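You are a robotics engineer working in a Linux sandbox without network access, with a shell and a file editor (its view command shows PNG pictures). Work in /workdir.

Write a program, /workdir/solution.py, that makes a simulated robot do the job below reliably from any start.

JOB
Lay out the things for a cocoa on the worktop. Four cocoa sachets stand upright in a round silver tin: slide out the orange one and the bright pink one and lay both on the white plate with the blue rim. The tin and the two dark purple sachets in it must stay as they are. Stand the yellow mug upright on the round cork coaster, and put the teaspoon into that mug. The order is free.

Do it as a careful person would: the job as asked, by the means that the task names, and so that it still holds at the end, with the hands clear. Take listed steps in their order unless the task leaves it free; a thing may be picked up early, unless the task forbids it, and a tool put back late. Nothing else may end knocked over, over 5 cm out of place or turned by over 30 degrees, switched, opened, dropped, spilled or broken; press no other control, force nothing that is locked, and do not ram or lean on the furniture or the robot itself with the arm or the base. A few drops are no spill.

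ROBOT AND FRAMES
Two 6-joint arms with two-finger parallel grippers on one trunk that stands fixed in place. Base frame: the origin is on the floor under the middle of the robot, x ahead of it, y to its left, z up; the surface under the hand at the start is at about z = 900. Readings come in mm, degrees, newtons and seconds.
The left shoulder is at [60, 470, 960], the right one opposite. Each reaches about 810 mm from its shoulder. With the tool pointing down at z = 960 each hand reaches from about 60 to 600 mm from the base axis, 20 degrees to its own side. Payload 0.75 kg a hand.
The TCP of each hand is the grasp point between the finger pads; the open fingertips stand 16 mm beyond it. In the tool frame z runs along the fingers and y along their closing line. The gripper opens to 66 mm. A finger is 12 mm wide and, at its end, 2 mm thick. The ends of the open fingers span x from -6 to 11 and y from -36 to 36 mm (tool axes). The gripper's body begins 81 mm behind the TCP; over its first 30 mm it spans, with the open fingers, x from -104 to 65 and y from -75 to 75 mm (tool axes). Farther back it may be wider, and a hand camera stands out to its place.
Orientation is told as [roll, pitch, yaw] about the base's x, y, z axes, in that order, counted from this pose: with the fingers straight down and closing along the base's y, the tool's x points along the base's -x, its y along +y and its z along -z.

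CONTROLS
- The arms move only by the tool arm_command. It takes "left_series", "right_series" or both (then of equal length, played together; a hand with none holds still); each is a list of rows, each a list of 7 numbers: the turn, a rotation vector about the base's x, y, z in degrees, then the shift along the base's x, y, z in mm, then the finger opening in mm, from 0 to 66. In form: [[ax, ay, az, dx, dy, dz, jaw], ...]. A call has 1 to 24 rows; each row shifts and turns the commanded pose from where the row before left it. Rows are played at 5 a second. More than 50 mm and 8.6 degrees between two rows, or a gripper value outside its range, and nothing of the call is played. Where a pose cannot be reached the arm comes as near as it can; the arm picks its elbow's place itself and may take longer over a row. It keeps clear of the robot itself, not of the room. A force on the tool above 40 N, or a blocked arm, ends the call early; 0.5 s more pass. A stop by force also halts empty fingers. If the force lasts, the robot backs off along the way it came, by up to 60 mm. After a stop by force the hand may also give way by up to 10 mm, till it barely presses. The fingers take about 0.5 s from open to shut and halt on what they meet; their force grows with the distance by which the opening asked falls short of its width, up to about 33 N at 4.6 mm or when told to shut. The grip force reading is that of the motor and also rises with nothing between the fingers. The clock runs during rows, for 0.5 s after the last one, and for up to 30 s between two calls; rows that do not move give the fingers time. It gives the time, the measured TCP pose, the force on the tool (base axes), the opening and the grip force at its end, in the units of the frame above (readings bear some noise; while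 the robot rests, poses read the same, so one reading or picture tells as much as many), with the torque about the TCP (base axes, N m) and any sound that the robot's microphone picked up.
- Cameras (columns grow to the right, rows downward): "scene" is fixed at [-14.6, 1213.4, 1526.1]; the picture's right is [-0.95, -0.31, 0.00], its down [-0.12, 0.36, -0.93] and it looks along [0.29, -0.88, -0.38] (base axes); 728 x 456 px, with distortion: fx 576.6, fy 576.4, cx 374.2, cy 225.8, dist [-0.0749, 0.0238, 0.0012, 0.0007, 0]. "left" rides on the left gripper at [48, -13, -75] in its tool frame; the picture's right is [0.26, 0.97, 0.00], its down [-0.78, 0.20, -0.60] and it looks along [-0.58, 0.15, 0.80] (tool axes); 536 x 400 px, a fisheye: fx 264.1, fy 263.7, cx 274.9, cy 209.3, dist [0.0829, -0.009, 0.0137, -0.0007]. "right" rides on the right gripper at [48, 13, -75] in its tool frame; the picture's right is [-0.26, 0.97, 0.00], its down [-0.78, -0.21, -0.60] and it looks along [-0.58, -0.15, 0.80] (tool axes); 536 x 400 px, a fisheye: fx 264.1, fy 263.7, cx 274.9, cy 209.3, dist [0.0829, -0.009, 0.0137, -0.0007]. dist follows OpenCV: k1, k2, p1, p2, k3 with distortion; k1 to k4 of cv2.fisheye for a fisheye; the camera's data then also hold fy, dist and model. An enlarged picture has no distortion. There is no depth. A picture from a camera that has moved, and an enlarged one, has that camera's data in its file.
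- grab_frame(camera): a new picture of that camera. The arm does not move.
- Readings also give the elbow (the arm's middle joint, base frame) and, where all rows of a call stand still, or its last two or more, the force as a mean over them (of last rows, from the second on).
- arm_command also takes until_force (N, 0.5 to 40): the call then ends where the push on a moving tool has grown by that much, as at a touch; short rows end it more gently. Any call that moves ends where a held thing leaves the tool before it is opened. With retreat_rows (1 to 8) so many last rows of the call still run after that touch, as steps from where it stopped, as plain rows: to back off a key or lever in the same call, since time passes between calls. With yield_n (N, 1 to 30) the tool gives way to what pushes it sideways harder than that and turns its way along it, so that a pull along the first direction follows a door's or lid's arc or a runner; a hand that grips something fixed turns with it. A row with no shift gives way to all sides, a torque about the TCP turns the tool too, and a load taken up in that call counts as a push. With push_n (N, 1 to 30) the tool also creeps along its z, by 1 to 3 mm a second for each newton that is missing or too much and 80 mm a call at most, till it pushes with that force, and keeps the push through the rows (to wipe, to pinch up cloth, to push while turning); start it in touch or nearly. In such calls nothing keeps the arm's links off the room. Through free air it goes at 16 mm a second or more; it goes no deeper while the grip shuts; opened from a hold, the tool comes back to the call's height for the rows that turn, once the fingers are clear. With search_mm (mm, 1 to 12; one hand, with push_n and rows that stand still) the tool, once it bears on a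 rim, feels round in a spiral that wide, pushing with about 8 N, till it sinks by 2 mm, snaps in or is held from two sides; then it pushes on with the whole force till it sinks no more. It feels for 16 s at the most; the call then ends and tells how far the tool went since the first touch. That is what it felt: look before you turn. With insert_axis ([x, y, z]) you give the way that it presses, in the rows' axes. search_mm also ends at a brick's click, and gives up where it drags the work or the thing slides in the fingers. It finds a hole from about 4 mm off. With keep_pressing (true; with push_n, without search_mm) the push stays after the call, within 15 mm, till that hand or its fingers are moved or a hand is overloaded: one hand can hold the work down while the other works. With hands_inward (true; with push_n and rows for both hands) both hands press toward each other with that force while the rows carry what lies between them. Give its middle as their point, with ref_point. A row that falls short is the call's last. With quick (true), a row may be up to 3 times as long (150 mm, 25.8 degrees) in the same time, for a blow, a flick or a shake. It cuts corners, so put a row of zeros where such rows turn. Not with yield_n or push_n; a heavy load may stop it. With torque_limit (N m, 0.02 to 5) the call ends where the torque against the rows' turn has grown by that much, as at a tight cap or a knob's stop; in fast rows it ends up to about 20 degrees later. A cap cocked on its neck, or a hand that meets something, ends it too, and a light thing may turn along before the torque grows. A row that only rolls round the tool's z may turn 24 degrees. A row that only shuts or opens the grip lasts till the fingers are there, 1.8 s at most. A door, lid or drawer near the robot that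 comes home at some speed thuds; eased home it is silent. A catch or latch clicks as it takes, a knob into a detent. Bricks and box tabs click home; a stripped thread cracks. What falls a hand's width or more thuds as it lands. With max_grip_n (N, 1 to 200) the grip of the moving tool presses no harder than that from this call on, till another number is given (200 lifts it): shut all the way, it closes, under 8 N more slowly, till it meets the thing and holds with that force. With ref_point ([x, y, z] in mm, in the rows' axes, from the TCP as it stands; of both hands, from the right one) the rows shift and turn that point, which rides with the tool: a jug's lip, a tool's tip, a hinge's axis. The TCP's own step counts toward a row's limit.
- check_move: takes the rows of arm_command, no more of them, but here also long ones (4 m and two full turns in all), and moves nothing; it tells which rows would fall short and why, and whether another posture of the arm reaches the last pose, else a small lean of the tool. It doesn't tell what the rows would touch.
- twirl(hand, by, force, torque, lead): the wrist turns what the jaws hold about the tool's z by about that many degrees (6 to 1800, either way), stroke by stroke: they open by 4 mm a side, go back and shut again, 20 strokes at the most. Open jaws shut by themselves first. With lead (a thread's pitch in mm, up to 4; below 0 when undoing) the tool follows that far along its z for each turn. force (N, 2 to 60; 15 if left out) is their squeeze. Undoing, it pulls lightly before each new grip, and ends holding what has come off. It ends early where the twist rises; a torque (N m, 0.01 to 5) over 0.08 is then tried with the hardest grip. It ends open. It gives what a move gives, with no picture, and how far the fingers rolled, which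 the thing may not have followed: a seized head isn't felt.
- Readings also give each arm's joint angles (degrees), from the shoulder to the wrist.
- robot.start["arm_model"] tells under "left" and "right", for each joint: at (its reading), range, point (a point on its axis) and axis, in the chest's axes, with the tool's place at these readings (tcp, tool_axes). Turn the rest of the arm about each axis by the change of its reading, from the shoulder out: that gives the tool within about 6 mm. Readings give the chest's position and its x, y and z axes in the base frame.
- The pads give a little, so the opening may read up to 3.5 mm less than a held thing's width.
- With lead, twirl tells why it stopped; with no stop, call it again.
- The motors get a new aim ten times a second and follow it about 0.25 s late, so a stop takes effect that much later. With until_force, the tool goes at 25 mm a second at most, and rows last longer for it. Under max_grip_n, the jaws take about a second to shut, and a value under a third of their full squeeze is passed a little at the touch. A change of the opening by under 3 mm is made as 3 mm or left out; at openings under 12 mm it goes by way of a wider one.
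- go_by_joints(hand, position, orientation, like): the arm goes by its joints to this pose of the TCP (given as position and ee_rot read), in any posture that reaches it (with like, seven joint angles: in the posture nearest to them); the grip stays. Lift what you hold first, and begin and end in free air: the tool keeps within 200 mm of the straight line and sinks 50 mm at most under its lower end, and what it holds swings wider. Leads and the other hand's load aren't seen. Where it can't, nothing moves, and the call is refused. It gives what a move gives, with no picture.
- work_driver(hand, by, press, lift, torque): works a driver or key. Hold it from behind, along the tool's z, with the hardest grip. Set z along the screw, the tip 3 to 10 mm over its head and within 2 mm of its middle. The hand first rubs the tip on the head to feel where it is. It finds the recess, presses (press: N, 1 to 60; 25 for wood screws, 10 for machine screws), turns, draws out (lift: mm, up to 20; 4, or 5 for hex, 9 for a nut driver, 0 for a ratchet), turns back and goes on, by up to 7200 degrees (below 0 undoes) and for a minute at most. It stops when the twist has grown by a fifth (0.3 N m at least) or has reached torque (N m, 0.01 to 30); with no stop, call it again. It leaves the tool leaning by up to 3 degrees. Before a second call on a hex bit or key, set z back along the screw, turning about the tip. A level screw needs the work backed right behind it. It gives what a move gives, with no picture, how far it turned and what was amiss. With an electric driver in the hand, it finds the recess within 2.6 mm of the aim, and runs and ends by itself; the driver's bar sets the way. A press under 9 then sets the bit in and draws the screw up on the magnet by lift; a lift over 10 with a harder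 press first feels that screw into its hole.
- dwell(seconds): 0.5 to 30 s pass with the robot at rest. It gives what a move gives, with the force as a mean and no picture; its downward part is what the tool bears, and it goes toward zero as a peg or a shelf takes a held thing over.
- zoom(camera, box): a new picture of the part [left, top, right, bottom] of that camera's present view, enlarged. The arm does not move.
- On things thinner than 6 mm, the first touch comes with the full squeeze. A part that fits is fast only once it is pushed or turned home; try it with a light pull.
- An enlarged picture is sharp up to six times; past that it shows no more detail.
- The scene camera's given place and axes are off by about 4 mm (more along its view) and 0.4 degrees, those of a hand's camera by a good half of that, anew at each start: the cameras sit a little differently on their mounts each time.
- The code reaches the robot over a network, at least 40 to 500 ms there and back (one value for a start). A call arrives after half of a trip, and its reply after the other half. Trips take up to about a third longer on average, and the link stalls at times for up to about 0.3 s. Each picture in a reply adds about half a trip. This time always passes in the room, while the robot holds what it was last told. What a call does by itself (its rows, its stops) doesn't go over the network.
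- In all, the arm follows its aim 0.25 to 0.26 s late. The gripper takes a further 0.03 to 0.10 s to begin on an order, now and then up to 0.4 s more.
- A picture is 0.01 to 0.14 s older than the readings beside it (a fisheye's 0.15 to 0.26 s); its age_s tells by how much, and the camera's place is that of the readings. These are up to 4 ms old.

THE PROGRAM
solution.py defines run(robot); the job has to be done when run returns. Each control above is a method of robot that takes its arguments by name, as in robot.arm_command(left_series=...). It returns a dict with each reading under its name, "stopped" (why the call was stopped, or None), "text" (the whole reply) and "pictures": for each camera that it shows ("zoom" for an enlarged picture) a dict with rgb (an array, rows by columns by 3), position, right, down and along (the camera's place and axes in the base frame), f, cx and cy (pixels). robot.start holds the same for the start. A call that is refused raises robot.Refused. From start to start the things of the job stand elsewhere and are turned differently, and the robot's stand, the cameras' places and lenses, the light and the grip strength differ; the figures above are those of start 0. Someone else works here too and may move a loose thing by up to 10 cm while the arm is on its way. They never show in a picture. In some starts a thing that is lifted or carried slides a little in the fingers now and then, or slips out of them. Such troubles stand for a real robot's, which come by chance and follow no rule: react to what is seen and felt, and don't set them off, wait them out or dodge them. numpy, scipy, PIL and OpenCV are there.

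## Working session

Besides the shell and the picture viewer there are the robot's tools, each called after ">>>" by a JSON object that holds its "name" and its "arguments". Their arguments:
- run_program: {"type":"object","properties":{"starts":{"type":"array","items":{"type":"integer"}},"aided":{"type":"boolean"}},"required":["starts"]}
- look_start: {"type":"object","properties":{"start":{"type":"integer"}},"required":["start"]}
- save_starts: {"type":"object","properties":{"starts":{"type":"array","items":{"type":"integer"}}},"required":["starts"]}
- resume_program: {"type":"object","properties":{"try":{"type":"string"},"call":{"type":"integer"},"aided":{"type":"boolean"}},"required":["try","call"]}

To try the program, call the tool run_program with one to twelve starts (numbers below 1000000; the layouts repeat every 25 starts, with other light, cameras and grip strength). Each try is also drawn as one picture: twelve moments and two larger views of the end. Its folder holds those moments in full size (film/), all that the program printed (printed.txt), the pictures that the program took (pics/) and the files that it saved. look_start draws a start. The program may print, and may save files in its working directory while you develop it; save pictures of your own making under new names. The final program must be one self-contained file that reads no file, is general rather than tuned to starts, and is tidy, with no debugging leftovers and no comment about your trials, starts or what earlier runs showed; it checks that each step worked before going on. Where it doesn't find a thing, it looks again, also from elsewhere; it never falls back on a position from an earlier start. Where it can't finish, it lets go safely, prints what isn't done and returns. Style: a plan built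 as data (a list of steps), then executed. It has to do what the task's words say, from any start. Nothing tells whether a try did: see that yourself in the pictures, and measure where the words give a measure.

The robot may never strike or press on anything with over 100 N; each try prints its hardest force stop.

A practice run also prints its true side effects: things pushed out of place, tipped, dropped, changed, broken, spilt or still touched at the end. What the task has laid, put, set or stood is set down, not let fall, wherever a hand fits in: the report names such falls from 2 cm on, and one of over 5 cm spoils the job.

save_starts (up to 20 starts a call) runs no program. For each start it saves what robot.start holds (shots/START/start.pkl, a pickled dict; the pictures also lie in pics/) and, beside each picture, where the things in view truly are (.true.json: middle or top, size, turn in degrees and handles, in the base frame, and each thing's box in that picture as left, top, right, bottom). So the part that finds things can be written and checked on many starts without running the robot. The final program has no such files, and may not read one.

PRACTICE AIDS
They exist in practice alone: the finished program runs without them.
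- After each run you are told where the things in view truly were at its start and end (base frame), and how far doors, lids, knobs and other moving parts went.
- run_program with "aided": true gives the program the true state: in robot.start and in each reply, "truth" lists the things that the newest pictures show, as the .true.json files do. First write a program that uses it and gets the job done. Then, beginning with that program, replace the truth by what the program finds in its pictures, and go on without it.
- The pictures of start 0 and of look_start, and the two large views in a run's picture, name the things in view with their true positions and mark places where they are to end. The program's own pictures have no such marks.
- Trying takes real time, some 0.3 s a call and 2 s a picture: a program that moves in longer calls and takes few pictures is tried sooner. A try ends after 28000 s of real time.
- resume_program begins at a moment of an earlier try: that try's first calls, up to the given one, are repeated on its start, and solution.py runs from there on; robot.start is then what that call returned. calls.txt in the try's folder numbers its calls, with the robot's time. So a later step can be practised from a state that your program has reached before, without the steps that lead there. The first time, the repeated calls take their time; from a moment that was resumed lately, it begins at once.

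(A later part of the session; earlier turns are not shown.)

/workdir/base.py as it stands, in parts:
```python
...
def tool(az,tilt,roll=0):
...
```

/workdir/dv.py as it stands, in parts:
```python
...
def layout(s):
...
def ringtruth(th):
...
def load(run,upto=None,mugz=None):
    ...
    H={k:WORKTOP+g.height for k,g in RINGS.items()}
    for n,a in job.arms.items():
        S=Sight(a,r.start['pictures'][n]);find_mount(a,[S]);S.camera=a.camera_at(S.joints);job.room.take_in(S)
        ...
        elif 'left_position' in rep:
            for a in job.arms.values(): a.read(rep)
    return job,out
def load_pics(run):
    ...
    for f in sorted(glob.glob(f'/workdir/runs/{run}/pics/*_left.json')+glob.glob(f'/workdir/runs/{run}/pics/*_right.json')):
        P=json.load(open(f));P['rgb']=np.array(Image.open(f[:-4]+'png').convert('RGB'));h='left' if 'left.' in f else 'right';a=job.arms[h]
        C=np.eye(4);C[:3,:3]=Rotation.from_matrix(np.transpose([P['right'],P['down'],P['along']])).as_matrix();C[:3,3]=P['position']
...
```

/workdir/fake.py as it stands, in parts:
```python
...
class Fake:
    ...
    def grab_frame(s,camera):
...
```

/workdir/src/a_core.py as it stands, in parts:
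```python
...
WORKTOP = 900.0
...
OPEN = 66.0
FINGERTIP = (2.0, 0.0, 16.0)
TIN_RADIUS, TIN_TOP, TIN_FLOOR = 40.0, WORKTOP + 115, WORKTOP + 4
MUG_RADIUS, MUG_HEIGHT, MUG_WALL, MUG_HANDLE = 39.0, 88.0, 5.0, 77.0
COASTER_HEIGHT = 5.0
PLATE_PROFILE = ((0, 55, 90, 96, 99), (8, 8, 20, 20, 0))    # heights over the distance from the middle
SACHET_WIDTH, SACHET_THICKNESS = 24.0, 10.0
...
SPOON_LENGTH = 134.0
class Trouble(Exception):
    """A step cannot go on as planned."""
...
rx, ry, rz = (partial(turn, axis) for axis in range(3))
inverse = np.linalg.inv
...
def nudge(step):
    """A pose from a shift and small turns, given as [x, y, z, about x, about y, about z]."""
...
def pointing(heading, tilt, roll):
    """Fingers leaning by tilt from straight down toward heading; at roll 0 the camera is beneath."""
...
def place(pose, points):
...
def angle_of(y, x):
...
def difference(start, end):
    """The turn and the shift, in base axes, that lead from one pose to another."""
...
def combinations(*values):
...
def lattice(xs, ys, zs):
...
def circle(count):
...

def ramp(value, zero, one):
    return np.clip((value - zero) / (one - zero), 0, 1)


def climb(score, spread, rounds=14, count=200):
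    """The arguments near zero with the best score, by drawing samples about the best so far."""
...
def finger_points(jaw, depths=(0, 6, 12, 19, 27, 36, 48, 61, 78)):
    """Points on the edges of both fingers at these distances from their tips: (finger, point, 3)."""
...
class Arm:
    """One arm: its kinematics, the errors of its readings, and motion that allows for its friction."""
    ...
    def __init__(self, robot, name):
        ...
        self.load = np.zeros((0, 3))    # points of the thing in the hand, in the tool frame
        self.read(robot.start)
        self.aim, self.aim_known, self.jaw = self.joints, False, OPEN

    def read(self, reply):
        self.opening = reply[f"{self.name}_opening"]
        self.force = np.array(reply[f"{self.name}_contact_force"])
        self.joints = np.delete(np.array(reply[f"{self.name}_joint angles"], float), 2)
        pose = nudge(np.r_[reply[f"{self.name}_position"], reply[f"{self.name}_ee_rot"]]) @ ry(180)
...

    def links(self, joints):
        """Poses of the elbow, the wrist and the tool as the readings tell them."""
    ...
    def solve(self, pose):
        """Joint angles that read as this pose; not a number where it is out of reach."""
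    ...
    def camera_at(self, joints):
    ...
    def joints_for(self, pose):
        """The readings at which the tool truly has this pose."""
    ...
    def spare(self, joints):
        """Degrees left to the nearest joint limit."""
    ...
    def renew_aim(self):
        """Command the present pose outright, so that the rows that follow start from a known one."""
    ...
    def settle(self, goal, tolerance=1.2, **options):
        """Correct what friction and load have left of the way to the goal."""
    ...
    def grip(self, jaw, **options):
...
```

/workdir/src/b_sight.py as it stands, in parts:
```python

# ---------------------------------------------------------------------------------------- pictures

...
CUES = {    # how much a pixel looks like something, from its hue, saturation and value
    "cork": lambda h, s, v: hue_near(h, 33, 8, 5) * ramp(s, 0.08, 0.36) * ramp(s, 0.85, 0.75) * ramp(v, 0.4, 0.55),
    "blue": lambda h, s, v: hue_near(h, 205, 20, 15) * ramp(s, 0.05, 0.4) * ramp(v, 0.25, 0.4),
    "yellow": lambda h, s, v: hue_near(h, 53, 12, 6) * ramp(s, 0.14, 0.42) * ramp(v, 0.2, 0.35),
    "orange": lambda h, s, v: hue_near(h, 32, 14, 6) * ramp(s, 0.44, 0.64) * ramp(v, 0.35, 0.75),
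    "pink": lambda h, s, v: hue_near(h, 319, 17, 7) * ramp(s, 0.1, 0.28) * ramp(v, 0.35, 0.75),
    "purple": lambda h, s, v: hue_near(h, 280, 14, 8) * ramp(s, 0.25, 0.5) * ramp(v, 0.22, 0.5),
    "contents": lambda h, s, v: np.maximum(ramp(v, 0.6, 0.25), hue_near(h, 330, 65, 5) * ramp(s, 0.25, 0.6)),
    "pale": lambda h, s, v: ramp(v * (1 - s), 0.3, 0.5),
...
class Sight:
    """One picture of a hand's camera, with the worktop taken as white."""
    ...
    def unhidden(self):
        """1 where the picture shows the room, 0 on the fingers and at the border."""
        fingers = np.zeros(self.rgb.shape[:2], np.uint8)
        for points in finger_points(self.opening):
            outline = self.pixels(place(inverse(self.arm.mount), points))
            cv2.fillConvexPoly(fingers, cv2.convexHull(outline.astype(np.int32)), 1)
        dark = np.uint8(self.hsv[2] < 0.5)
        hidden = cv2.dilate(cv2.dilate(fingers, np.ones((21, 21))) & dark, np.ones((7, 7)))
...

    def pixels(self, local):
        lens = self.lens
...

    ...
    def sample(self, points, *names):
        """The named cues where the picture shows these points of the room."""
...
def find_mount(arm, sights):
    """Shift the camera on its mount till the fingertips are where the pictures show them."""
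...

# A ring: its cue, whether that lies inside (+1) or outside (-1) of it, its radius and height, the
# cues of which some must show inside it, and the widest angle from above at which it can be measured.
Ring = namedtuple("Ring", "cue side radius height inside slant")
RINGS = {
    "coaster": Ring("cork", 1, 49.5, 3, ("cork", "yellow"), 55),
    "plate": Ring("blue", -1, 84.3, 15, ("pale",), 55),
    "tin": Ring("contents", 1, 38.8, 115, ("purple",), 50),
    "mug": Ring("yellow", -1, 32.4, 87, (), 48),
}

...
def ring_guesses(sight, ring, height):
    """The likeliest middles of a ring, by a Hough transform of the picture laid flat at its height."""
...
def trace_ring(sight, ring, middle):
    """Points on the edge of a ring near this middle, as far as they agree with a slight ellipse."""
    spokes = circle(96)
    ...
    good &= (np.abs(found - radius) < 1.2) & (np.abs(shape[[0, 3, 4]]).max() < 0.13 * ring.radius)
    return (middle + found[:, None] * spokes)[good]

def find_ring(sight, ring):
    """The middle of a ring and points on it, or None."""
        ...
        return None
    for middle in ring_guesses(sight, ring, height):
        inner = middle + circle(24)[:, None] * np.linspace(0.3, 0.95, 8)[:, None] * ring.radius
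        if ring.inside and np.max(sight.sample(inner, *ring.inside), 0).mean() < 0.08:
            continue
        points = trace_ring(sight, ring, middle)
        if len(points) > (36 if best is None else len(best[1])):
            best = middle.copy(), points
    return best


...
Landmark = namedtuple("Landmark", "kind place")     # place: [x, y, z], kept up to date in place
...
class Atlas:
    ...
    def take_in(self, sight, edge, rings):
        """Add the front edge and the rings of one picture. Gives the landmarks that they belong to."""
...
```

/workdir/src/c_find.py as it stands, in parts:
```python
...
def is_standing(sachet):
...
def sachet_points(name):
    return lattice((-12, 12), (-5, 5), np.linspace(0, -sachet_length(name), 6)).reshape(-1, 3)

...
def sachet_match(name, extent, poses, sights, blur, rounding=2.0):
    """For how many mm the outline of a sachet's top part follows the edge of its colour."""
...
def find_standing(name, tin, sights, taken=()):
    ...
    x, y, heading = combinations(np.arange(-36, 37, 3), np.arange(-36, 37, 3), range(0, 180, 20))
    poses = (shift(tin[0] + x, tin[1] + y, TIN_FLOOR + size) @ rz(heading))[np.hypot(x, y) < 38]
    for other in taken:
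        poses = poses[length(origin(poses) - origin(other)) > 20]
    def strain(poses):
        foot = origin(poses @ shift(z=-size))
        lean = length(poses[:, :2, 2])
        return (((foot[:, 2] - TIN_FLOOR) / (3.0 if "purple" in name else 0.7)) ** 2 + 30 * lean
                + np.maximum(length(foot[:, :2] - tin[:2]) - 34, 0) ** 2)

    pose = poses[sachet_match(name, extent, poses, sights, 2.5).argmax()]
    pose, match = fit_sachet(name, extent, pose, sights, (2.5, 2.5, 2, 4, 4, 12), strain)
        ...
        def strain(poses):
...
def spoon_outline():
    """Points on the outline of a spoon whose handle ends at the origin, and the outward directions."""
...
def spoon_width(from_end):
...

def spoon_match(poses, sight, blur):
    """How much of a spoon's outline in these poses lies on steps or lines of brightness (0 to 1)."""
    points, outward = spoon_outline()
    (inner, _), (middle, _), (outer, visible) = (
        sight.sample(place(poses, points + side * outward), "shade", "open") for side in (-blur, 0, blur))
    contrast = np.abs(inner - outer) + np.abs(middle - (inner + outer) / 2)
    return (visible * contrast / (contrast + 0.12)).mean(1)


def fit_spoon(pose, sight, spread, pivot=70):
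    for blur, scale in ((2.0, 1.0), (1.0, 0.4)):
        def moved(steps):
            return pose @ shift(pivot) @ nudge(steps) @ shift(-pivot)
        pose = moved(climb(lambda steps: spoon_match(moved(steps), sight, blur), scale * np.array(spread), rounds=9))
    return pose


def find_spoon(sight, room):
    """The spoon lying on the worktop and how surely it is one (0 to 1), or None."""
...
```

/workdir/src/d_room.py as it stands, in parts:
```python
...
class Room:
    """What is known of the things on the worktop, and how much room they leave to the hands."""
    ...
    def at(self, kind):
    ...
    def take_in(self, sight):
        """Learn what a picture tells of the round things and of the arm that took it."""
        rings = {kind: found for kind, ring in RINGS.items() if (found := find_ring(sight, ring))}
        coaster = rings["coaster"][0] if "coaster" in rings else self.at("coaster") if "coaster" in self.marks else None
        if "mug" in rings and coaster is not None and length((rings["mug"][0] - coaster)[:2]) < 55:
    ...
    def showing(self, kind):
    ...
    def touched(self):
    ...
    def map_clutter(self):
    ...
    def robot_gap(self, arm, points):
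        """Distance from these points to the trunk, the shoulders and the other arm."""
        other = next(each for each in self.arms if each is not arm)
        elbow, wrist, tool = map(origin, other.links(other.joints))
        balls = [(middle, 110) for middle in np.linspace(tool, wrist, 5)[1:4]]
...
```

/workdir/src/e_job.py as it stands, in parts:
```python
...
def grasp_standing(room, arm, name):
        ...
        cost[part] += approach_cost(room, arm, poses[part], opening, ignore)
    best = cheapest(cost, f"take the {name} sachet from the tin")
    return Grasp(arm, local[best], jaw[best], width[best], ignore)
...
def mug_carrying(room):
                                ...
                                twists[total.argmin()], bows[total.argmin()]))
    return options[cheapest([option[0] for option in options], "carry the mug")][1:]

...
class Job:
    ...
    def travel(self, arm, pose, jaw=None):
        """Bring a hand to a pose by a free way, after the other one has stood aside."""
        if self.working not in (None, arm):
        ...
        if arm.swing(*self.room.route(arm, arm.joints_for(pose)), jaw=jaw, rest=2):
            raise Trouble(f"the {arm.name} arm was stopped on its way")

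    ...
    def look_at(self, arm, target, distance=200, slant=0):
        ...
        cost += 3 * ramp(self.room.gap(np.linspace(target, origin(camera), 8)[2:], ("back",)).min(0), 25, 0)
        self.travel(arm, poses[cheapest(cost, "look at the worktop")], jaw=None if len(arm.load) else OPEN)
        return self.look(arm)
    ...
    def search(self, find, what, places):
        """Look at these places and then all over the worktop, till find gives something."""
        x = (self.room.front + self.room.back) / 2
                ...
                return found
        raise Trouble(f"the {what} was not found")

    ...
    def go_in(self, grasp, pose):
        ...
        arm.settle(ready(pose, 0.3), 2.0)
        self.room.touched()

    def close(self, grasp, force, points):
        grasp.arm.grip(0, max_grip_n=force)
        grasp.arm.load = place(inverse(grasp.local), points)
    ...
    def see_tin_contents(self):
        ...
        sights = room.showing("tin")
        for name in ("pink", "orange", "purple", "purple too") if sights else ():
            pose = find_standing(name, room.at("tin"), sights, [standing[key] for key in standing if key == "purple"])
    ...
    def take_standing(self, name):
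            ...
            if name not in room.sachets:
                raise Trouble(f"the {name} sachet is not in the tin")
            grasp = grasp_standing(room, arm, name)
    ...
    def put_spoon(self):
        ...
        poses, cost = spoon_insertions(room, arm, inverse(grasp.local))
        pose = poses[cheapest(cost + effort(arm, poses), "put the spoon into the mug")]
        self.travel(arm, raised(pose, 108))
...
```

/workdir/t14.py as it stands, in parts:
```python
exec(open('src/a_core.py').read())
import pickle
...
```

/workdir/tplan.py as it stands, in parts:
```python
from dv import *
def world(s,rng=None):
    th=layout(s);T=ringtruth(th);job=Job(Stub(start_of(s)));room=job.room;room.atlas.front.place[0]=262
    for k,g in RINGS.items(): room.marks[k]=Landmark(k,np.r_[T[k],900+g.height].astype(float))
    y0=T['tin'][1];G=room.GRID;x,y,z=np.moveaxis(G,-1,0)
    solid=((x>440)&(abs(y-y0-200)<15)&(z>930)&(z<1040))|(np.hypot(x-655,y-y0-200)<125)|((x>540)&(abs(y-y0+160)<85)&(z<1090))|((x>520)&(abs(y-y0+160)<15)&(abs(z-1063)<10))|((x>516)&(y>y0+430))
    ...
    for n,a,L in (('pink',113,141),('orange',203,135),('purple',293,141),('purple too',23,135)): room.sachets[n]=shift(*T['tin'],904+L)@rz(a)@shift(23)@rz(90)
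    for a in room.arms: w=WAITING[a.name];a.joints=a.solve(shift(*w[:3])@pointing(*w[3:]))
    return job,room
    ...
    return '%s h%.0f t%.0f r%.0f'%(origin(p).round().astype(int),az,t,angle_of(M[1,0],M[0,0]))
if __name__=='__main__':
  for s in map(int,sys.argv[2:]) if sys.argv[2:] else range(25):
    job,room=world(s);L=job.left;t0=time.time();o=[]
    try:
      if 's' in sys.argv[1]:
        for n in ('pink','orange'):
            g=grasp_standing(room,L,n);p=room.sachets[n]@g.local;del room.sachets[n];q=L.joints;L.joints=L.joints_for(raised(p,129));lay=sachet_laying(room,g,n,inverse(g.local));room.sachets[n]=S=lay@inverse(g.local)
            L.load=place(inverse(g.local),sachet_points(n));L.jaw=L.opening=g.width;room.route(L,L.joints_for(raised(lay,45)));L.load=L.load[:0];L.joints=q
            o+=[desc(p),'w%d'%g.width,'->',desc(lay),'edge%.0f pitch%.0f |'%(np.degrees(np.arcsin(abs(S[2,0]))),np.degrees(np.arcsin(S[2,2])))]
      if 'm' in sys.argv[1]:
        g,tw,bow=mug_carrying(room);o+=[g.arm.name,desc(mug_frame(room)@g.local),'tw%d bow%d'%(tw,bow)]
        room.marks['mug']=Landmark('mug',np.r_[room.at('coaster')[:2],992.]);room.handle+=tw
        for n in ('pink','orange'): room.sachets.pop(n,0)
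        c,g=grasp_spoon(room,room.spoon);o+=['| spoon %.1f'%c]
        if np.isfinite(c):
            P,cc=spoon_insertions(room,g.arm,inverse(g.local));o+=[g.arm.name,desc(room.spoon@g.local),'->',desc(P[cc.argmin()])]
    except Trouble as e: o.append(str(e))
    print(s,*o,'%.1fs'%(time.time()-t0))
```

```bash
cd /workdir && sed -i 's/job.arms.items()/((a.name,a) for a in job.room.arms)/; s/job.arms\[kw\[.camera.\]\]/getattr(job,kw["camera"])/; s/job.arms.values()/job.room.arms/; s/job.arms\[h\]/getattr(job,h)/' dv.py && cat > t21.py <<'EOF'
from dv import *
for run in ['007_start2','007_start11','006_start13','006_start14','006_start22']:
    job,out=load(run) if run[:3]=='007' else load_pics(run)
    T=ringtruth(layout(int(run.split('start')[1])))
    for i,S,tr in out:
        f=find_ring(S,RINGS['coaster'])
        if f:
            m,p=f;q=p+2.5*unit(m-p)
            S.cues.update(h=S.hsv[0],s=S.hsv[1],v=S.hsv[2])
            h,s,v,c,y=S.sample(q,'h','s','v','cork','yellow')
            print(run,i,'err %.0f'%length(m[:2]-T['coaster']),len(p),'h',np.percentile(h,[10,50,90]),'s %.2f v %.2f cork %.2f yel %.2f'%(np.median(s),np.median(v),c.mean(),y.mean()))
EOF
python3 t21.py
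```

```text
007_start2 5 err 2 75 h [30.9 32.5 34.3] s 0.41 v 0.88 cork 0.99 yel 0.00
007_start2 8 err 2 96 h [31.2 34.  35.5] s 0.42 v 0.86 cork 1.00 yel 0.02
007_start2 10 err 2 75 h [30.1 32.3 34.9] s 0.40 v 0.83 cork 0.99 yel 0.02
007_start2 17 err 3 63 h [32.3 34.7 38.4] s 0.37 v 0.93 cork 0.94 yel 0.13
007_start2 19 err 3 55 h [31.5 34.6 38.7] s 0.37 v 0.92 cork 0.95 yel 0.16
007_start2 37 err 3 74 h [33.8 35.3 39.4] s 0.40 v 0.90 cork 0.97 yel 0.19
007_start2 40 err 3 56 h [29.9 31.8 38.3] s 0.46 v 0.84 cork 0.99 yel 0.08
007_start2 43 err 3 74 h [32.1 34.8 38.7] s 0.39 v 0.89 cork 0.97 yel 0.14
007_start2 54 err 3 45 h [31.  33.3 34.7] s 0.40 v 0.95 cork 0.98 yel 0.00
007_start2 65 err 0 58 h [29.9 31.3 35.2] s 0.46 v 0.77 cork 1.00 yel 0.01
007_start2 82 err 123 53 h [38.8 40.5 42.1] s 0.55 v 0.70 cork 0.84 yel 0.81
007_start2 106 err 2 76 h [29.8 32.1 36.3] s 0.44 v 0.79 cork 1.00 yel 0.04
007_start11 5 err 1 96 h [30.9 34.8 36.3] s 0.41 v 0.95 cork 1.00 yel 0.06
007_start11 8 err 1 96 h [31.8 35.  36.8] s 0.40 v 0.98 cork 0.99 yel 0.07
007_start11 10 err 2 68 h [31.7 35.5 37.1] s 0.39 v 0.99 cork 0.99 yel 0.10
007_start11 17 err 2 75 h [32.4 35.8 38.5] s 0.34 v 0.97 cork 0.91 yel 0.16
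007_start11 19 err 3 80 h [32.5 35.7 38.7] s 0.37 v 0.94 cork 0.95 yel 0.14
007_start11 42 err 1 95 h [33.9 36.6 40.2] s 0.37 v 1.00 cork 0.95 yel 0.24
007_start11 44 err 2 85 h [33.  35.5 37.3] s 0.38 v 0.95 cork 0.98 yel 0.13
007_start11 62 err 150 39 h [40.3 42.5 46.2] s 0.46 v 0.75 cork 0.54 yel 0.84
007_start11 77 err 158 39 h [39.7 42.9 45.1] s 0.59 v 0.73 cork 0.51 yel 0.90
007_start11 79 err 4 55 h [31.8 35.8 38.5] s 0.41 v 1.03 cork 1.00 yel 0.18
006_start13 6 err 3 95 h [29.4 31.8 34.3] s 0.42 v 0.77 cork 0.99 yel 0.00
006_start13 10 err 3 60 h [30.2 34.3 36.1] s 0.40 v 0.90 cork 1.00 yel 0.04
006_start13 12 err 3 96 h [30.1 32.5 36. ] s 0.40 v 0.80 cork 1.00 yel 0.03
006_start13 22 err 4 53 h [33.  34.4 38.3] s 0.35 v 0.85 cork 0.89 yel 0.08
006_start13 28 err 4 58 h [31.7 34.7 39. ] s 0.35 v 0.88 cork 0.91 yel 0.13
006_start13 32 err 4 60 h [33.3 34.8 38.9] s 0.35 v 0.90 cork 0.94 yel 0.15
006_start14 6 err 2 72 h [34.7 36.2 37.6] s 0.36 v 0.99 cork 0.97 yel 0.17
006_start14 10 err 6 90 h [35.6 37.6 38.6] s 0.34 v 0.95 cork 0.93 yel 0.28
006_start14 12 err 9 74 h [33.6 35.7 37.7] s 0.36 v 0.91 cork 0.94 yel 0.13
006_start14 19 err 6 57 h [34.4 37.3 40.7] s 0.30 v 1.08 cork 0.78 yel 0.24
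006_start14 22 err 9 55 h [35.8 38.2 40.8] s 0.32 v 1.15 cork 0.83 yel 0.31
006_start14 25 err 6 57 h [34.2 38.2 41.5] s 0.31 v 1.05 cork 0.83 yel 0.29
006_start14 29 err 6 52 h [33.8 37.6 41. ] s 0.32 v 1.02 cork 0.83 yel 0.24
006_start14 37 err 6 49 h [34.2 37.  37.8] s 0.37 v 0.95 cork 0.98 yel 0.23
006_start22 6 err 6 90 h [31.5 34.3 36.9] s 0.38 v 0.96 cork 0.99 yel 0.08
006_start22 10 err 4 96 h [32.4 35.2 39.1] s 0.37 v 0.96 cork 0.95 yel 0.17
006_start22 12 err 4 70 h [33.2 36.  38.2] s 0.35 v 0.91 cork 0.93 yel 0.15
006_start22 21 err 4 72 h [33.2 37.1 40.5] s 0.31 v 0.99 cork 0.84 yel 0.21
006_start22 26 err 5 63 h [33.4 37.  40.8] s 0.33 v 0.99 cork 0.83 yel 0.26
006_start22 29 err 4 80 h [33.3 36.7 40.6] s 0.34 v 1.04 cork 0.86 yel 0.19
006_start22 37 err 5 73 h [33.1 36.2 38.6] s 0.40 v 0.89 cork 0.99 yel 0.21
```

```bash
cd /workdir && cat > t22.py <<'EOF'
from dv import *
import dv
of=dv.fit_sachet
def fs(*a):
    p,m=of(*a);print('%s %.0f'%(a[0],m),end='  ');return p,m
dv.fit_sachet=fs
for run in ['007_start2','007_start11']:
    job,out=load(run)
    for i,S,tr in out:
        if 'tin' in S.seen:
            print('\n',run,i,end=': ')
            for n in ('pink','orange','purple'): find_standing(n,S.seen['tin'].place,[S])
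        elif S.arm.name=='left' and S.opening>60:
            print('\n',run,i,end=': lying ')
            for n in ('pink','orange'):
                p=find_lying(n,S,job.room)
                if p is not None:
                    c=origin(p@shift(z=-sachet_length(n)/2));t=min((t for t in tr if t['name']=='cocoa sachet'),key=lambda t:length(c-t['centre']))
                    print('err',c-t['centre'],end=' ')
EOF
python3 t22.py; python3 - <<'EOF'
import pickle
log=pickle.load(open(f'/workdir/runs/007_start2/log.pkl','rb'))
last={}
for i,(n,k,r) in enumerate(log[:64]):
    for t in r.get('truth') or []:
        if t['name']=='cocoa sachet':
            d=(t['centre'],t['yaw'],t['tilt'],t['foot_top_z']);key=str(d)
            if key not in last: print(i,t['size'],d)
            last[key]=1
EOF
```

```text
 007_start2 8: pink 45  orange 48  purple 50  
 007_start2 12: lying 
 007_start2 15: lying 
 007_start2 17: pink 52  orange 37  purple 40  
 007_start2 19: pink 56  orange 30  purple 47  
 007_start2 35: lying pink 281  pink 154  err [ 0.6 -0.6 -3.8] 
 007_start2 37: pink -20  orange 26  purple 29  
 007_start2 40: pink -18  orange 56  purple 50  
 007_start2 43: pink 1  orange 54  purple 47  
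 007_start2 63: lying pink 193  pink 134  err [-0.5 -1.  -2. ] orange 208  orange 170  err [-1.8  0.1 -4.9] 
 007_start11 8: pink 48  orange 43  purple 45  
 007_start11 12: lying 
 007_start11 15: lying 
 007_start11 17: pink 55  orange 36  purple 43  
 007_start11 19: pink 56  orange 36  purple 43  
 007_start11 40: lying pink 302  pink 169  err [ 0.   0.5 -4.2] 
 007_start11 42: pink -19  orange 49  purple 34  
 007_start11 44: pink 1  orange 52  purple 49  
 007_start11 59: lying pink 247  pink 170  err [-1.   0.4 -2.1] orange 125  orange 243  err [-0.9  0.1 -2.2] 0 [24.0, 10.0, 135.0] ([399.0, 41.0, 971.0], -67.0, 0, [904.0, 1039.0])
0 [24.0, 10.0, 141.0] ([411.0, 71.0, 974.0], -157.0, 0, [904.0, 1045.0])
0 [24.0, 10.0, 141.0] ([429.0, 29.0, 974.0], 23.0, 0, [904.0, 1045.0])
0 [24.0, 10.0, 135.0] ([441.0, 59.0, 971.0], 113.0, 0, [904.0, 1039.0])
24 [24.0, 10.0, 141.0] ([411.0, 70.0, 975.0], -157.0, 0, [904.0, 1045.0])
25 [24.0, 10.0, 141.0] ([411.0, 70.0, 1000.0], -157.0, 1, [929.0, 1070.0])
26 [24.0, 10.0, 141.0] ([411.0, 71.0, 1101.0], -157.0, 0, [1031.0, 1172.0])
28 [24.0, 10.0, 141.0] ([330.0, 380.0, 962.0], 179.0, 87, [953.0, 971.0])
30 [24.0, 10.0, 141.0] ([332.0, 384.0, 927.0], 179.0, 88, [918.0, 936.0])
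31 [24.0, 10.0, 141.0] ([331.0, 384.0, 918.0], 179.0, 87, [910.0, 927.0])
32 [24.0, 10.0, 141.0] ([335.0, 385.0, 916.0], 179.0, 88, [906.0, 926.0])
33 [24.0, 10.0, 141.0] ([335.0, 385.0, 916.0], 179.0, 87, [906.0, 926.0])
51 [24.0, 10.0, 135.0] ([396.0, 40.0, 973.0], -70.0, 3, [905.0, 1041.0])
52 [24.0, 10.0, 135.0] ([397.0, 40.0, 1000.0], -70.0, 3, [933.0, 1068.0])
53 [24.0, 10.0, 135.0] ([396.0, 40.0, 1102.0], -70.0, 3, [1035.0, 1170.0])
55 [24.0, 10.0, 135.0] ([343.0, 413.0, 1026.0], 114.0, 85, [1008.0, 1045.0])
56 [24.0, 10.0, 135.0] ([342.0, 421.0, 978.0], 108.0, 85, [960.0, 995.0])
58 [24.0, 10.0, 135.0] ([344.0, 423.0, 944.0], 109.0, 85, [926.0, 962.0])
59 [24.0, 10.0, 135.0] ([343.0, 423.0, 933.0], 108.0, 85, [916.0, 951.0])
60 [24.0, 10.0, 135.0] ([342.0, 422.0, 929.0], 105.0, 84, [912.0, 946.0])
60 [24.0, 10.0, 141.0] ([337.0, 385.0, 916.0], 179.0, 87, [906.0, 926.0])
61 [24.0, 10.0, 135.0] ([347.0, 426.0, 923.0], 73.0, 83, [908.0, 937.0])
61 [24.0, 10.0, 141.0] ([338.0, 384.0, 916.0], 179.0, 87, [906.0, 926.0])
```

```bash
cd /workdir && python3 - <<'EOF'
import re
def sub(f,a,b):
    s=open(f).read();assert s.count(a)==1,(f,a,s.count(a));open(f,'w').write(s.replace(a,b))
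B='src/b_sight.py'
sub(B,'''    "contents":''','''    "not yellow": lambda h, s, v: 1 - CUES["yellow"](h, s, v),
    "contents":''')
sub(B,'''# A ring: its cue, whether that lies inside (+1) or outside (-1) of it, its radius and height, the
# cues of which some must show inside it, and the widest angle from above at which it can be measured.
Ring = namedtuple("Ring", "cue side radius height inside slant")
RINGS = {
    "coaster": Ring("cork", 1, 49.5, 3, ("cork", "yellow"), 55),
    "plate": Ring("blue", -1, 84.3, 15, ("pale",), 55),
    "tin": Ring("contents", 1, 38.8, 115, ("purple",), 50),
    "mug": Ring("yellow", -1, 32.4, 87, (), 48),
}''','''# A ring: its cue, whether that lies inside (+1) or outside (-1) of it, its radius and height, the widest
# angle from above at which it can be measured, and a second cue that has to show inside it: its name,
# from what share of the radius on, and how strongly.
Ring = namedtuple("Ring", "cue side radius height slant proof")
RINGS = {
    "mug": Ring("yellow", -1, 32.4, 87, 48, ("not yellow", 0.5, 0.4)),
    "coaster": Ring("cork", 1, 49.5, 3, 55, ("not yellow", 0.9, 0.4)),
    "plate": Ring("blue", -1, 84.3, 15, 55, ("pale", 0.3, 0.2)),
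    "tin": Ring("contents", 1, 38.8, 115, 50, ("purple", 0.3, 0.08)),
}''')
sub(B,'''    """Points on the edge of a ring near this middle, as far as they agree with a slight ellipse."""''','''    """The middle of the ring near this one, and the points on its edge that agree with a slight ellipse."""''')
sub(B,'''    return (middle + found[:, None] * spokes)[good]''','''    return middle + [shape[1], shape[2], 0], (middle + found[:, None] * spokes)[good]''')
sub(B,'''    for middle in ring_guesses(sight, ring, height):
        inner = middle + circle(24)[:, None] * np.linspace(0.3, 0.95, 8)[:, None] * ring.radius
        if ring.inside and np.max(sight.sample(inner, *ring.inside), 0).mean() < 0.08:
            continue
        points = trace_ring(sight, ring, middle)
        if len(points) > (36 if best is None else len(best[1])):
            best = middle.copy(), points
    return best
''','''    cue, core, least = ring.proof
    for guess in ring_guesses(sight, ring, height):
        middle, points = trace_ring(sight, ring, guess)
        inner = middle + (points - middle)[:, None] * np.linspace(core, 0.95, 8)[:, None]
        if len(points) > (36 if best is None else len(best[1])) and sight.sample(inner, cue)[0].mean() > least:
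            best = middle, points
    return best


def ring_has_left(sight, ring, middle, tolerance):
    """Whether the picture shows enough of a ring's place to tell that the ring is not there."""
    radii = ring.radius + ring.side * np.linspace(-tolerance - 2, tolerance + 2, 15)
    cue, visible = sight.sample(middle + circle(48)[:, None] * radii[:, None], ring.cue, "open")
    edge = (np.maximum.accumulate(cue, 1) - cue).max(1) > 0.25
    shown = visible.min(1) > 0.5
    return shown.sum() >= 10 and edge[shown].mean() < 0.6
''')
sub(B,'''        fingers = np.zeros(self.rgb.shape[:2], np.uint8)
        for points in finger_points(self.opening):
            outline = self.pixels(place(inverse(self.arm.mount), points))
            cv2.fillConvexPoly(fingers, cv2.convexHull(outline.astype(np.int32)), 1)
        dark''','''        fingers = sum(self.silhouette(self.camera @ inverse(self.arm.mount), points)
                      for points in finger_points(self.opening)).clip(0, 1)
        dark''')
sub(B,'''    def pixels(self, local):''','''    def silhouette(self, pose, points):
        """1 where the picture shows the convex body that these points span."""
        outline = cv2.convexHull(self.pixels(self.local(place(pose, points))).astype(np.int32))
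        return cv2.fillConvexPoly(np.zeros(self.rgb.shape[:2], np.uint8), outline, 1)

    def pixels(self, local):''')

A='src/a_core.py'
sub(A,'''def ramp(value''','''def cylinder(radius, height):
    """Points round a cylinder that hangs from the origin."""
    return np.concatenate([radius * circle(12) - [0, 0, down] for down in np.linspace(0, height, 3)])


def ramp(value''')
sub(A,'''        self.read(robot.start)
''','''        self.home = self.solve(shift(310, -410 * m, 1150) @ pointing(40 * m, 35, 150 * m))
        self.read(robot.start)
''')
sub(A,'''        self.force = np.array(reply[f"{self.name}_contact_force"])
''','')

D='src/d_room.py'
sub(D,'''        rings = {kind: found for kind, ring in RINGS.items() if (found := find_ring(sight, ring))}
''','''        rings = {}
        for kind, ring in RINGS.items():
            if found := find_ring(sight, ring):
                rings[kind] = found
            if found and kind == "mug":     # in the shade its colour is much like the cork's
                sight.cue("cork")[sight.silhouette(shift(*found[0]), cylinder(MUG_RADIUS, 70)) > 0] = 0
''')
sub(D,'''        """Distance from these points to the trunk, the shoulders and the other arm."""''','''        """Distance from these points to the trunk, the shoulders and the other arm, which waits at home."""''')
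sub(D,'other.links(other.joints)','other.links(other.home)')
C='src/c_find.py'
sub(C,'np.linspace(0, -sachet_length(name), 6)','np.linspace(0, -sachet_length(name), 8)')
sub(C,'''    poses = (shift(tin[0] + x, tin[1] + y, TIN_FLOOR + size) @ rz(heading))[np.hypot(x, y) < 38]
''','''    upright = (shift(tin[0] + x, tin[1] + y, TIN_FLOOR + size) @ rz(heading))[np.hypot(x, y) < 38]
    bearing, lean, skew, heading = combinations(range(0, 360, 8), (10, 19, 28), (-20, 0, 20), range(0, 180, 45))
    on_rim = (shift(*tin) @ rz(bearing) @ shift(TIN_RADIUS - 9) @ rz(skew) @ ry(lean) @ rz(heading)
              @ shift(z=size - (TIN_TOP - TIN_FLOOR) / np.cos(np.radians(lean))))
    poses = np.concatenate([upright, on_rim])
''')
sub(C,'''        lean = length(poses[:, :2, 2])
        return (((foot[:, 2] - TIN_FLOOR) / (3.0 if "purple" in name else 0.7)) ** 2 + 30 * lean
''','''        lean = np.minimum(length(poses[:, :2, 2]), 0.15)
        return (((foot[:, 2] - TIN_FLOOR) / (3.0 if "purple" in name else 0.7)) ** 2 + 30 * lean
''')
sub(C,'''    pose = poses[sachet_match(name, extent, poses, sights, 2.5).argmax()]''','''    pose = poses[(sachet_match(name, extent, poses, sights, 2.5) - strain(poses)).argmax()]''')
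sub(C,'''def spoon_match(poses, sight, blur):
    """How much of a spoon's outline in these poses lies on steps or lines of brightness (0 to 1)."""
    points, outward = spoon_outline()
    (inner, _), (middle, _), (outer, visible) = (
        sight.sample(place(poses, points + side * outward), "shade", "open") for side in (-blur, 0, blur))
    contrast = np.abs(inner - outer) + np.abs(middle - (inner + outer) / 2)
    return (visible * contrast / (contrast + 0.12)).mean(1)


def fit_spoon(pose, sight, spread, pivot=70):
    for blur, scale in ((2.0, 1.0), (1.0, 0.4)):
        def moved(steps):
            return pose @ shift(pivot) @ nudge(steps) @ shift(-pivot)
        pose = moved(climb(lambda steps: spoon_match(moved(steps), sight, blur), scale * np.array(spread), rounds=9))
    return pose
''','''def spoon_match(poses, sight, blur, part=(-1, SPOON_LENGTH + 1)):
    """How much of a spoon's outline in these poses lies on steps or lines of brightness (0 to 1)."""
    points, outward = spoon_outline()
    chosen = (points[:, 0] > part[0]) & (points[:, 0] < part[1])
    (inner, _), (middle, _), (outer, visible) = (
        sight.sample(place(poses, (points + side * outward)[chosen]), "shade", "open") for side in (-blur, 0, blur))
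    contrast = np.abs(inner - outer) + np.abs(middle - (inner + outer) / 2)
    return (visible * contrast / (contrast + 0.12) + (1 - visible) * 0.3).mean(-1)


def fit_spoon(pose, sight, spread, pivot=70):
    for blur, scale in ((2.0, 1.0), (1.0, 0.4)):
        def moved(steps):
            return pose @ shift(pivot) @ nudge(steps) @ shift(-pivot)
        pose = moved(climb(lambda steps: spoon_match(moved(steps), sight, blur), scale * np.array(spread), rounds=9))
    return pose
''')
EOF
cat > src/e_plan.py <<'EOF'


# ---------------------------------------------------------------------------------------- planning

# A thing to be carried: points on it, the poses in which it rests on the worktop, and the grip it bears.
Thing = namedtuple("Thing", "name points rests force")
MUG = Thing("mug", np.r_[cylinder(MUG_RADIUS, 80), lattice([MUG_HANDLE], (-7, 7), (-25, -55)).reshape(-1, 3)],
            shift(z=[RINGS["mug"].height]), 200)
SPOON = Thing("spoon", lattice(np.linspace(0, SPOON_LENGTH, 7), (-8, 8), [4]).reshape(-1, 3),
              shift([-SPOON_LENGTH / 2]), 200)
MUG_LIFT = 20.0


def sachet_thing(name):
    rests = shift(z=[5, 12, 5, 12]) @ ry(90) @ rz([90, 0, 270, 180]) @ shift(z=sachet_length(name) / 2)
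    return Thing(f"{name} sachet", sachet_points(name), rests, 12)


# A way to take hold of a thing: the tool's pose in the thing's frame and in the room, the opening
# before and the width to be felt after closing, and what the hand may come close to.
Grasp = namedtuple("Grasp", "arm thing local pose jaw width ignore")


def cheapest(cost, what):
    if not np.isfinite(np.min(cost, initial=np.inf)):
        raise Trouble(f"no way to {what}")
    return np.argmin(cost)


def tip_at(inset):
    """From a point between the pads, this far from the fingers' ends, to the tool."""
    return shift(-FINGERTIP[0], 0, inset - FINGERTIP[2])


def raised(pose, height):
    return shift(z=height) @ pose


def ready(pose, share=1.0):
    """Where the hand stops to look before it goes in, and where it draws back to."""
    return raised(pose, 30 * share) @ shift(z=-50 * share)


def approach_cost(room, arm, poses, jaw, ignore=()):
    stages = np.stack([ready(poses, share) for share in (0.6, 0.3, 0.12, 0)], 1)
    cost = room.rate(arm, stages, jaw, ignore)
    usable = np.isfinite(cost)
    cost[usable] += room.rate(arm, ready(poses[usable])[:, None], OPEN, fine=False, least=5) / 4
    return cost


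def effort(arm, poses):
    return np.nan_to_num(length(arm.joints_for(poses) - arm.joints)) / 150


def drawn_out(sachet, share=1.0):
    """The shift that slides a sachet out of the tin along its own length."""
    return shift(*sachet[:3, 2] * share * (TIN_TOP - TIN_FLOOR + 18) / sachet[2, 2])


def grasp_standing(room, arm, name):
    """Pinch the top of a sachet in the tin, slanting, so that the hand can later lay it flat."""
    sachet = room.sachets[name]
    quarter, skew, tilt, roll, inset, depth = combinations(
        range(4), (-20, 0, 20), range(35, 66, 5), (0, 180), (3, 5, 8), (9, 12))
    local = shift(z=-depth) @ pointing(90 * quarter + skew, tilt, roll) @ tip_at(inset)
    poses, ignore = sachet @ local, ("tops", name)
    width = np.where(quarter % 2, SACHET_WIDTH, SACHET_THICKNESS)
    jaw = width + 10 + np.abs(skew) / 4
    cost = (((tilt - 53) / 9) ** 2 + (roll == 0) * 2 + np.abs(skew) / 4 + (8 - inset) / 3 + (12 - depth) / 4
            + 6 * (width < SACHET_WIDTH) + effort(arm, ready(poses))
            + room.rate(arm, (drawn_out(sachet) @ poses)[:, None], OPEN, fine=False))
    for opening in np.unique(jaw):
        part = (jaw == opening) & np.isfinite(cost)
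        cost[part] += approach_cost(room, arm, poses[part], opening, ignore)
    best = cheapest(cost, f"take the {name} sachet from the tin")
    return Grasp(arm, sachet_thing(name), local[best], poses[best], jaw[best], width[best], ignore)


def grasp_lying(room, name):
    """Pinch a lying sachet from above, near its middle."""
    sachet, size = room.sachets[name], sachet_length(name)
    flat = abs(sachet[2, 1]) > abs(sachet[2, 0])
    along, tilt, roll = combinations((0, -20, 20, -45, 45), range(-45, 46, 15), (0, 180))
    spots = origin(sachet @ shift(z=along - size / 2))
    poses = shift(*spots.T) @ pointing(angle_of(sachet[1, 2], sachet[0, 2]), tilt, roll) @ tip_at(0)
    lowest = place(poses, finger_points(0).reshape(-1, 3))[..., 2].min(1)
    poses = raised(poses, np.maximum(spots[:, 2] - (4 if flat else 9), room.ground(spots) - 2) - lowest)
    width = SACHET_WIDTH if flat else SACHET_THICKNESS
    cost = np.array([approach_cost(room, arm, poses, width + 14, (name,)) + (along / 20) ** 2 + (tilt / 30) ** 2
                     + effort(arm, poses) + 20 * (arm.name == "right") for arm in room.arms])
    hand, best = np.unravel_index(cheapest(cost, f"pick the {name} sachet up"), cost.shape)
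    return Grasp(room.arms[hand], sachet_thing(name), inverse(sachet) @ poses[best], poses[best], width + 14, width,
                 (name,))


def sachet_laying(room, grasp, name):
    """The tool's pose that lays a held sachet beside the plate's middle, clear of the other one."""
    plate, size = room.at("plate"), sachet_length(name)
    other = next((pose for pose in room.sachets.values() if not is_standing(pose)), None)
    parallel = 0 if other is None else angle_of(other[1, 2], other[0, 2])
    heading, aside, edge, pitch = combinations(
        parallel + np.arange(0, 360, 15), (-42, -32, -21, 21, 32, 42),
        (0, 180, *range(45, 136, 15), *range(-135, -44, 15)), (0, 5, 10))
    sachets = (shift(plate[0], plate[1]) @ rz(heading) @ shift(y=aside) @ ry(90 - pitch) @ rz(90 + edge)
               @ shift(z=size / 2))
    points = place(sachets, grasp.thing.points)
    ground = room.ground(points)
    across = room.gap(np.dstack([points[..., :2], ground + 6])).min(1) < 7
    poses = raised(sachets, (ground - points[..., 2]).max(1) + 12 * across) @ grasp.local
    cost = ((np.abs(aside) - 21) / 5 + (pitch / 4) ** 2 + 8 * np.sin(np.radians(edge)) ** 8 + 30 * across
            + effort(grasp.arm, poses))
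    usable = poses[:, 2, 2] < -0.3
    cost[~usable] = np.inf
    cost[usable] += approach_cost(room, grasp.arm, poses[usable], grasp.jaw)
    return poses[cheapest(cost, f"lay the {name} sachet on the plate")]


def mug_frame(room):
    """The middle of the mug's rim, with x toward the handle."""
    if room.handle is None:
        raise Trouble("the mug's handle was not seen")
    return shift(*room.at("mug")) @ rz(room.handle)


def mug_ways(room):
    """Low ways of the mug to the coaster, turning it and bowing aside by various amounts, and their costs."""
    twist, bow = combinations(range(-120, 121, 20), (-45, 0, 45))
    start, share = origin(mug_frame(room)), np.linspace(0, 1, 7)
    end = np.r_[room.at("coaster")[:2], WORKTOP + COASTER_HEIGHT + RINGS["mug"].height]
    middles = start + share[:, None] * (end - start)
    aside = np.outer(bow, np.sin(np.pi * share))[..., None] * unit(np.cross([0, 0, 1], end - start))
    ways = shift(*np.moveaxis(middles + aside, -1, 0)) @ rz(room.handle + np.outer(twist, share))
    ways[..., 2, 3] = end[2] - COASTER_HEIGHT + MUG_LIFT
    gaps = room.gap(place(ways, MUG.points), ("mug", "handle", "spoon", "back"))[:, 1:].min((1, 2))
    cost = np.where(gaps > -4, (np.maximum(28 - gaps, 0) / 7) ** 2 + (twist / 70) ** 2 + np.abs(bow) / 30, np.inf)
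    return np.concatenate([ways, raised(ways[:, -1:], COASTER_HEIGHT - MUG_LIFT)], 1), cost


def carrying_cost(room, arm, poses, jaw):
    stages = np.concatenate([poses[:, ::2], poses[:, -1:], ready(poses[:, -1:])], 1)
    return room.rate(arm, stages, jaw, ("mug", "handle", "spoon"))


def grasp_mug(room):
    """A grasp on the mug's wall, one finger inside, with which it can be carried to the coaster."""
    ways, way_cost = mug_ways(room)
    around, tilt, roll = combinations(range(60, 301, 15), range(-40, 41, 10), (0, 180))
    local = rz(around) @ shift(MUG_RADIUS - MUG_WALL, 0, -13) @ ry(-MUG_TAPER) @ pointing(90, tilt, roll) @ tip_at(10)
    poses, jaw, ignore, options = mug_frame(room) @ local, 30, ("mug",), []
    for arm in room.arms:
        cost = (tilt / 22) ** 2 + np.abs(np.sin(np.radians(around))) + effort(arm, poses)
        cost += approach_cost(room, arm, poses, jaw, ignore)
        for k in np.argsort(cost)[:60]:
            if cost[k] < min((option[0] for option in options), default=np.inf):
                total = cost[k] + (way_cost + carrying_cost(room, arm, ways @ local[k], jaw)).min()
                options.append((total, Grasp(arm, MUG, local[k], poses[k], jaw, MUG_WALL, ignore)))
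    return options[cheapest([option[0] for option in options], "carry the mug")][1]


def spoon_insertions(room, arm, local):
    """Poses of the tool that hang a held spoon into the mug, bowl first, and their costs."""
    heading, lean, drop = combinations(range(0, 360, 15), (-16, -8, 0, 8, 16), (3, 10))
    poses = (shift(*room.at("mug")) @ rz(heading) @ shift(z=-30) @ ry(90 + lean)
             @ shift(-SPOON_LENGTH + 53 - drop, 0, -3) @ local)
    stages = np.stack([poses, raised(poses, 50), raised(poses, 108), ready(poses)], 1)
    return poses, room.rate(arm, stages, 24) + (lean / 10) ** 2 + (drop - 3) / 3


def spoon_pinches(from_end, tilt, roll):
    """Poses of the tool in the spoon's frame with the fingers' lowest corners on the worktop."""
    local = pointing(0, tilt, roll)
    tips = place(local, finger_points(0, (0,)).reshape(-1, 3))
    weight = np.exp(-(tips[..., 2] - tips[..., 2].min(1, keepdims=True)))
    return shift(from_end - (tips[..., 0] * weight).sum(1) / weight.sum(1), 0, -tips[..., 2].min(1)) @ local


def grasp_spoon(room):
    """A pinch on the spoon's handle: one from which it can be hung into the mug, if there is any."""
    from_end, tilt, roll = combinations((10, 18, 26, 36, 55, 75), range(-40, 56, 8), (0, 180))
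    local, jaw, options = spoon_pinches(from_end, tilt, roll), 26, []
    poses, direct = room.spoon @ local, (from_end < 40) & (tilt >= 0)
    for arm in room.arms:
        cost = approach_cost(room, arm, poses, jaw) + effort(arm, poses)
        cost += np.where(direct, ((from_end - 24) / 12) ** 2 + ((tilt - 24) / 16) ** 2 + (roll > 0) * 2,
                         16 + ((from_end - 60) / 25) ** 2 + (tilt / 25) ** 2)
        for k in np.argsort(cost):
            if cost[k] < min((option[0] for option in options), default=np.inf):
                total = cost[k] + direct[k] * spoon_insertions(room, arm, local[k])[1].min().clip(0, 25)
                options.append((total, Grasp(arm, SPOON, local[k], poses[k], jaw, spoon_width(from_end[k]), ())))
    return options[cheapest([option[0] for option in options], "pick the spoon up")][1]


def unhandiness(room, thing, places):
    """How awkward it will be to go on with a thing from these places."""
    if thing is SPOON:
        pinch = spoon_pinches([26], [24], [0])[0]
        return np.min([approach_cost(room, arm, places @ pinch, 26) + spoon_insertions(room, arm, pinch)[1].min()
                       for arm in room.arms], 0).clip(0, 30)
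    return np.abs(places[:, 1, 3] - (-100 if thing is MUG else 150)) / 20


def setting_down(room, grasp):
    """A free place on the worktop for the held thing, and the tool's pose for it."""
    x, y, heading = combinations(np.arange(room.front + 45, room.back - 40, 35), range(-320, 440, 35), range(0, 360, 30))
    places = ((shift(x, y, WORKTOP) @ rz(heading))[:, None] @ grasp.thing.rests).reshape(-1, 4, 4)
    places = places[grasp.arm.spare(grasp.arm.joints_for(places @ grasp.local)) > 0]
    points = place(places, grasp.thing.points)
    gaps = [room.gap(points, grasp.ignore), points[..., 0] - room.front]
    gaps += [length((points - room.at(kind))[..., :2]) - RINGS[kind].radius - 10
             for kind in ("plate", "coaster") if kind in room.marks]
    places = places[np.min(gaps, (0, 2)) > 15]
    poses = places @ grasp.local
    cost = approach_cost(room, grasp.arm, poses, grasp.jaw, grasp.ignore) + 2 * effort(grasp.arm, poses)
    best = cheapest(cost + unhandiness(room, grasp.thing, places), f"set the {grasp.thing.name} down")
    return places[best], poses[best]
EOF
sed -i 's/^MUG_RADIUS, MUG_HEIGHT, MUG_WALL, MUG_HANDLE = 39.0, 88.0, 5.0, 77.0/MUG_RADIUS, MUG_WALL, MUG_HANDLE = 39.0, 5.0, 77.0\nMUG_TAPER = 5.0             # degrees by which its wall leans inward at the rim/' src/a_core.py
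git init -q 2>/dev/null; mv src/e_job.py old_e_job.py
cat > src/f_job.py <<'EOF'


# ----------------------------------------------------------------------------------------- the job

# Where each hand looks from at first: x, y, z, heading, tilt, roll.
SURVEY = {
    "right": [(330, -215, 1135, 45, 15, 0), (380, -100, 1140, 68, 43, 180), (410, -290, 1140, 50, 43, 180)],
    "left": [(330, 300, 1125, -40, 10, 30), (350, 320, 1140, -60, 43, 170), (390, 140, 1150, -66, 43, 180)],
}
NOTHING = np.zeros((0, 3))


class Job:
    def __init__(self, robot):
        self.robot = robot
        self.left, self.right = Arm(robot, "left"), Arm(robot, "right")
        self.room = Room((self.left, self.right))
        self.working = self.left        # the arm that is away from home
        self.held = None                # the grasp on the thing in its hand

    # -- moving and looking

    def swing(self, arm, joints, jaw=None):
        if not arm.aim_known:
            arm.renew_aim()
        if arm.swing(*self.room.route(arm, joints), jaw=jaw, rest=2):
            raise Trouble(f"the {arm.name} arm was stopped on its way")

    def go_home(self):
        self.swing(self.working, self.working.home)

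    def travel(self, arm, pose):
        """Bring a hand to a pose by a free way, after the other one has stood aside."""
        if arm is not self.working:
            self.go_home()
            self.working = arm
        self.swing(arm, arm.joints_for(pose), None if self.held else OPEN)

    def glide(self, *poses, **options):
        if self.working.glide(*poses, **options):
            raise Trouble(f"the {self.working.name} hand was stopped")

    def picture(self):
        name = self.working.name
        return Sight(self.working, self.robot.grab_frame(camera=name)["pictures"][name])

    def look(self):
        sight = self.picture()
        self.room.take_in(sight)
        return sight

    def look_at(self, target, distance=200, slant=0, bearing=None):
        """Take a picture of this point, from about this far and this angle from above."""
        arm = self.working if self.held else self.left if target[1] > -10 else self.right
        slants, bearings, spin, distances = combinations(
            (0, 12, 24, 36), range(0, 360, 45), range(0, 360, 15), (distance, distance + 45))
        camera = shift(*target) @ pointing(bearings, slants, spin) @ shift(z=-distances) @ rx(-19)
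        poses = camera @ inverse(arm.mount)
        cost = self.room.rate(arm, poses[:, None], OPEN, fine=False, least=18) + 1.5 * effort(arm, poses)
        cost += ((slants - slant) / (12 if slant else 22)) ** 2 + (distances - distance) / 60
        cost += 3 * ramp(self.room.gap(np.linspace(target, origin(camera), 8)[3:], ("back",)).min(0), 25, 0)
        if bearing is not None:
            cost -= 2 * np.cos(np.radians(bearings - bearing))
        self.travel(arm, poses[cheapest(cost, "look at the worktop")])
        return self.look()

    def views_of(self, target, distance=200, slant=0):
        """Pictures of a point: the handiest first, then from other sides."""
        yield self.look_at(target, distance, slant)
        for bearing in (45, -45):
            yield self.look_at(target, distance + 20, max(slant, 24), bearing)

    def search(self, find, what, places):
        """Look at these places and then all over the worktop, till find gives something."""
        rows = np.linspace(self.room.front + 75, self.room.back - 85, 2)
        everywhere = lattice(rows, (150, 350, -50, -250), [WORKTOP]).reshape(-1, 3)
        for point, distance in [(point, 220) for point in places] + [(point, 260) for point in everywhere]:
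            try:
                found = find(self.look_at(point, distance))
            except Trouble:
                continue
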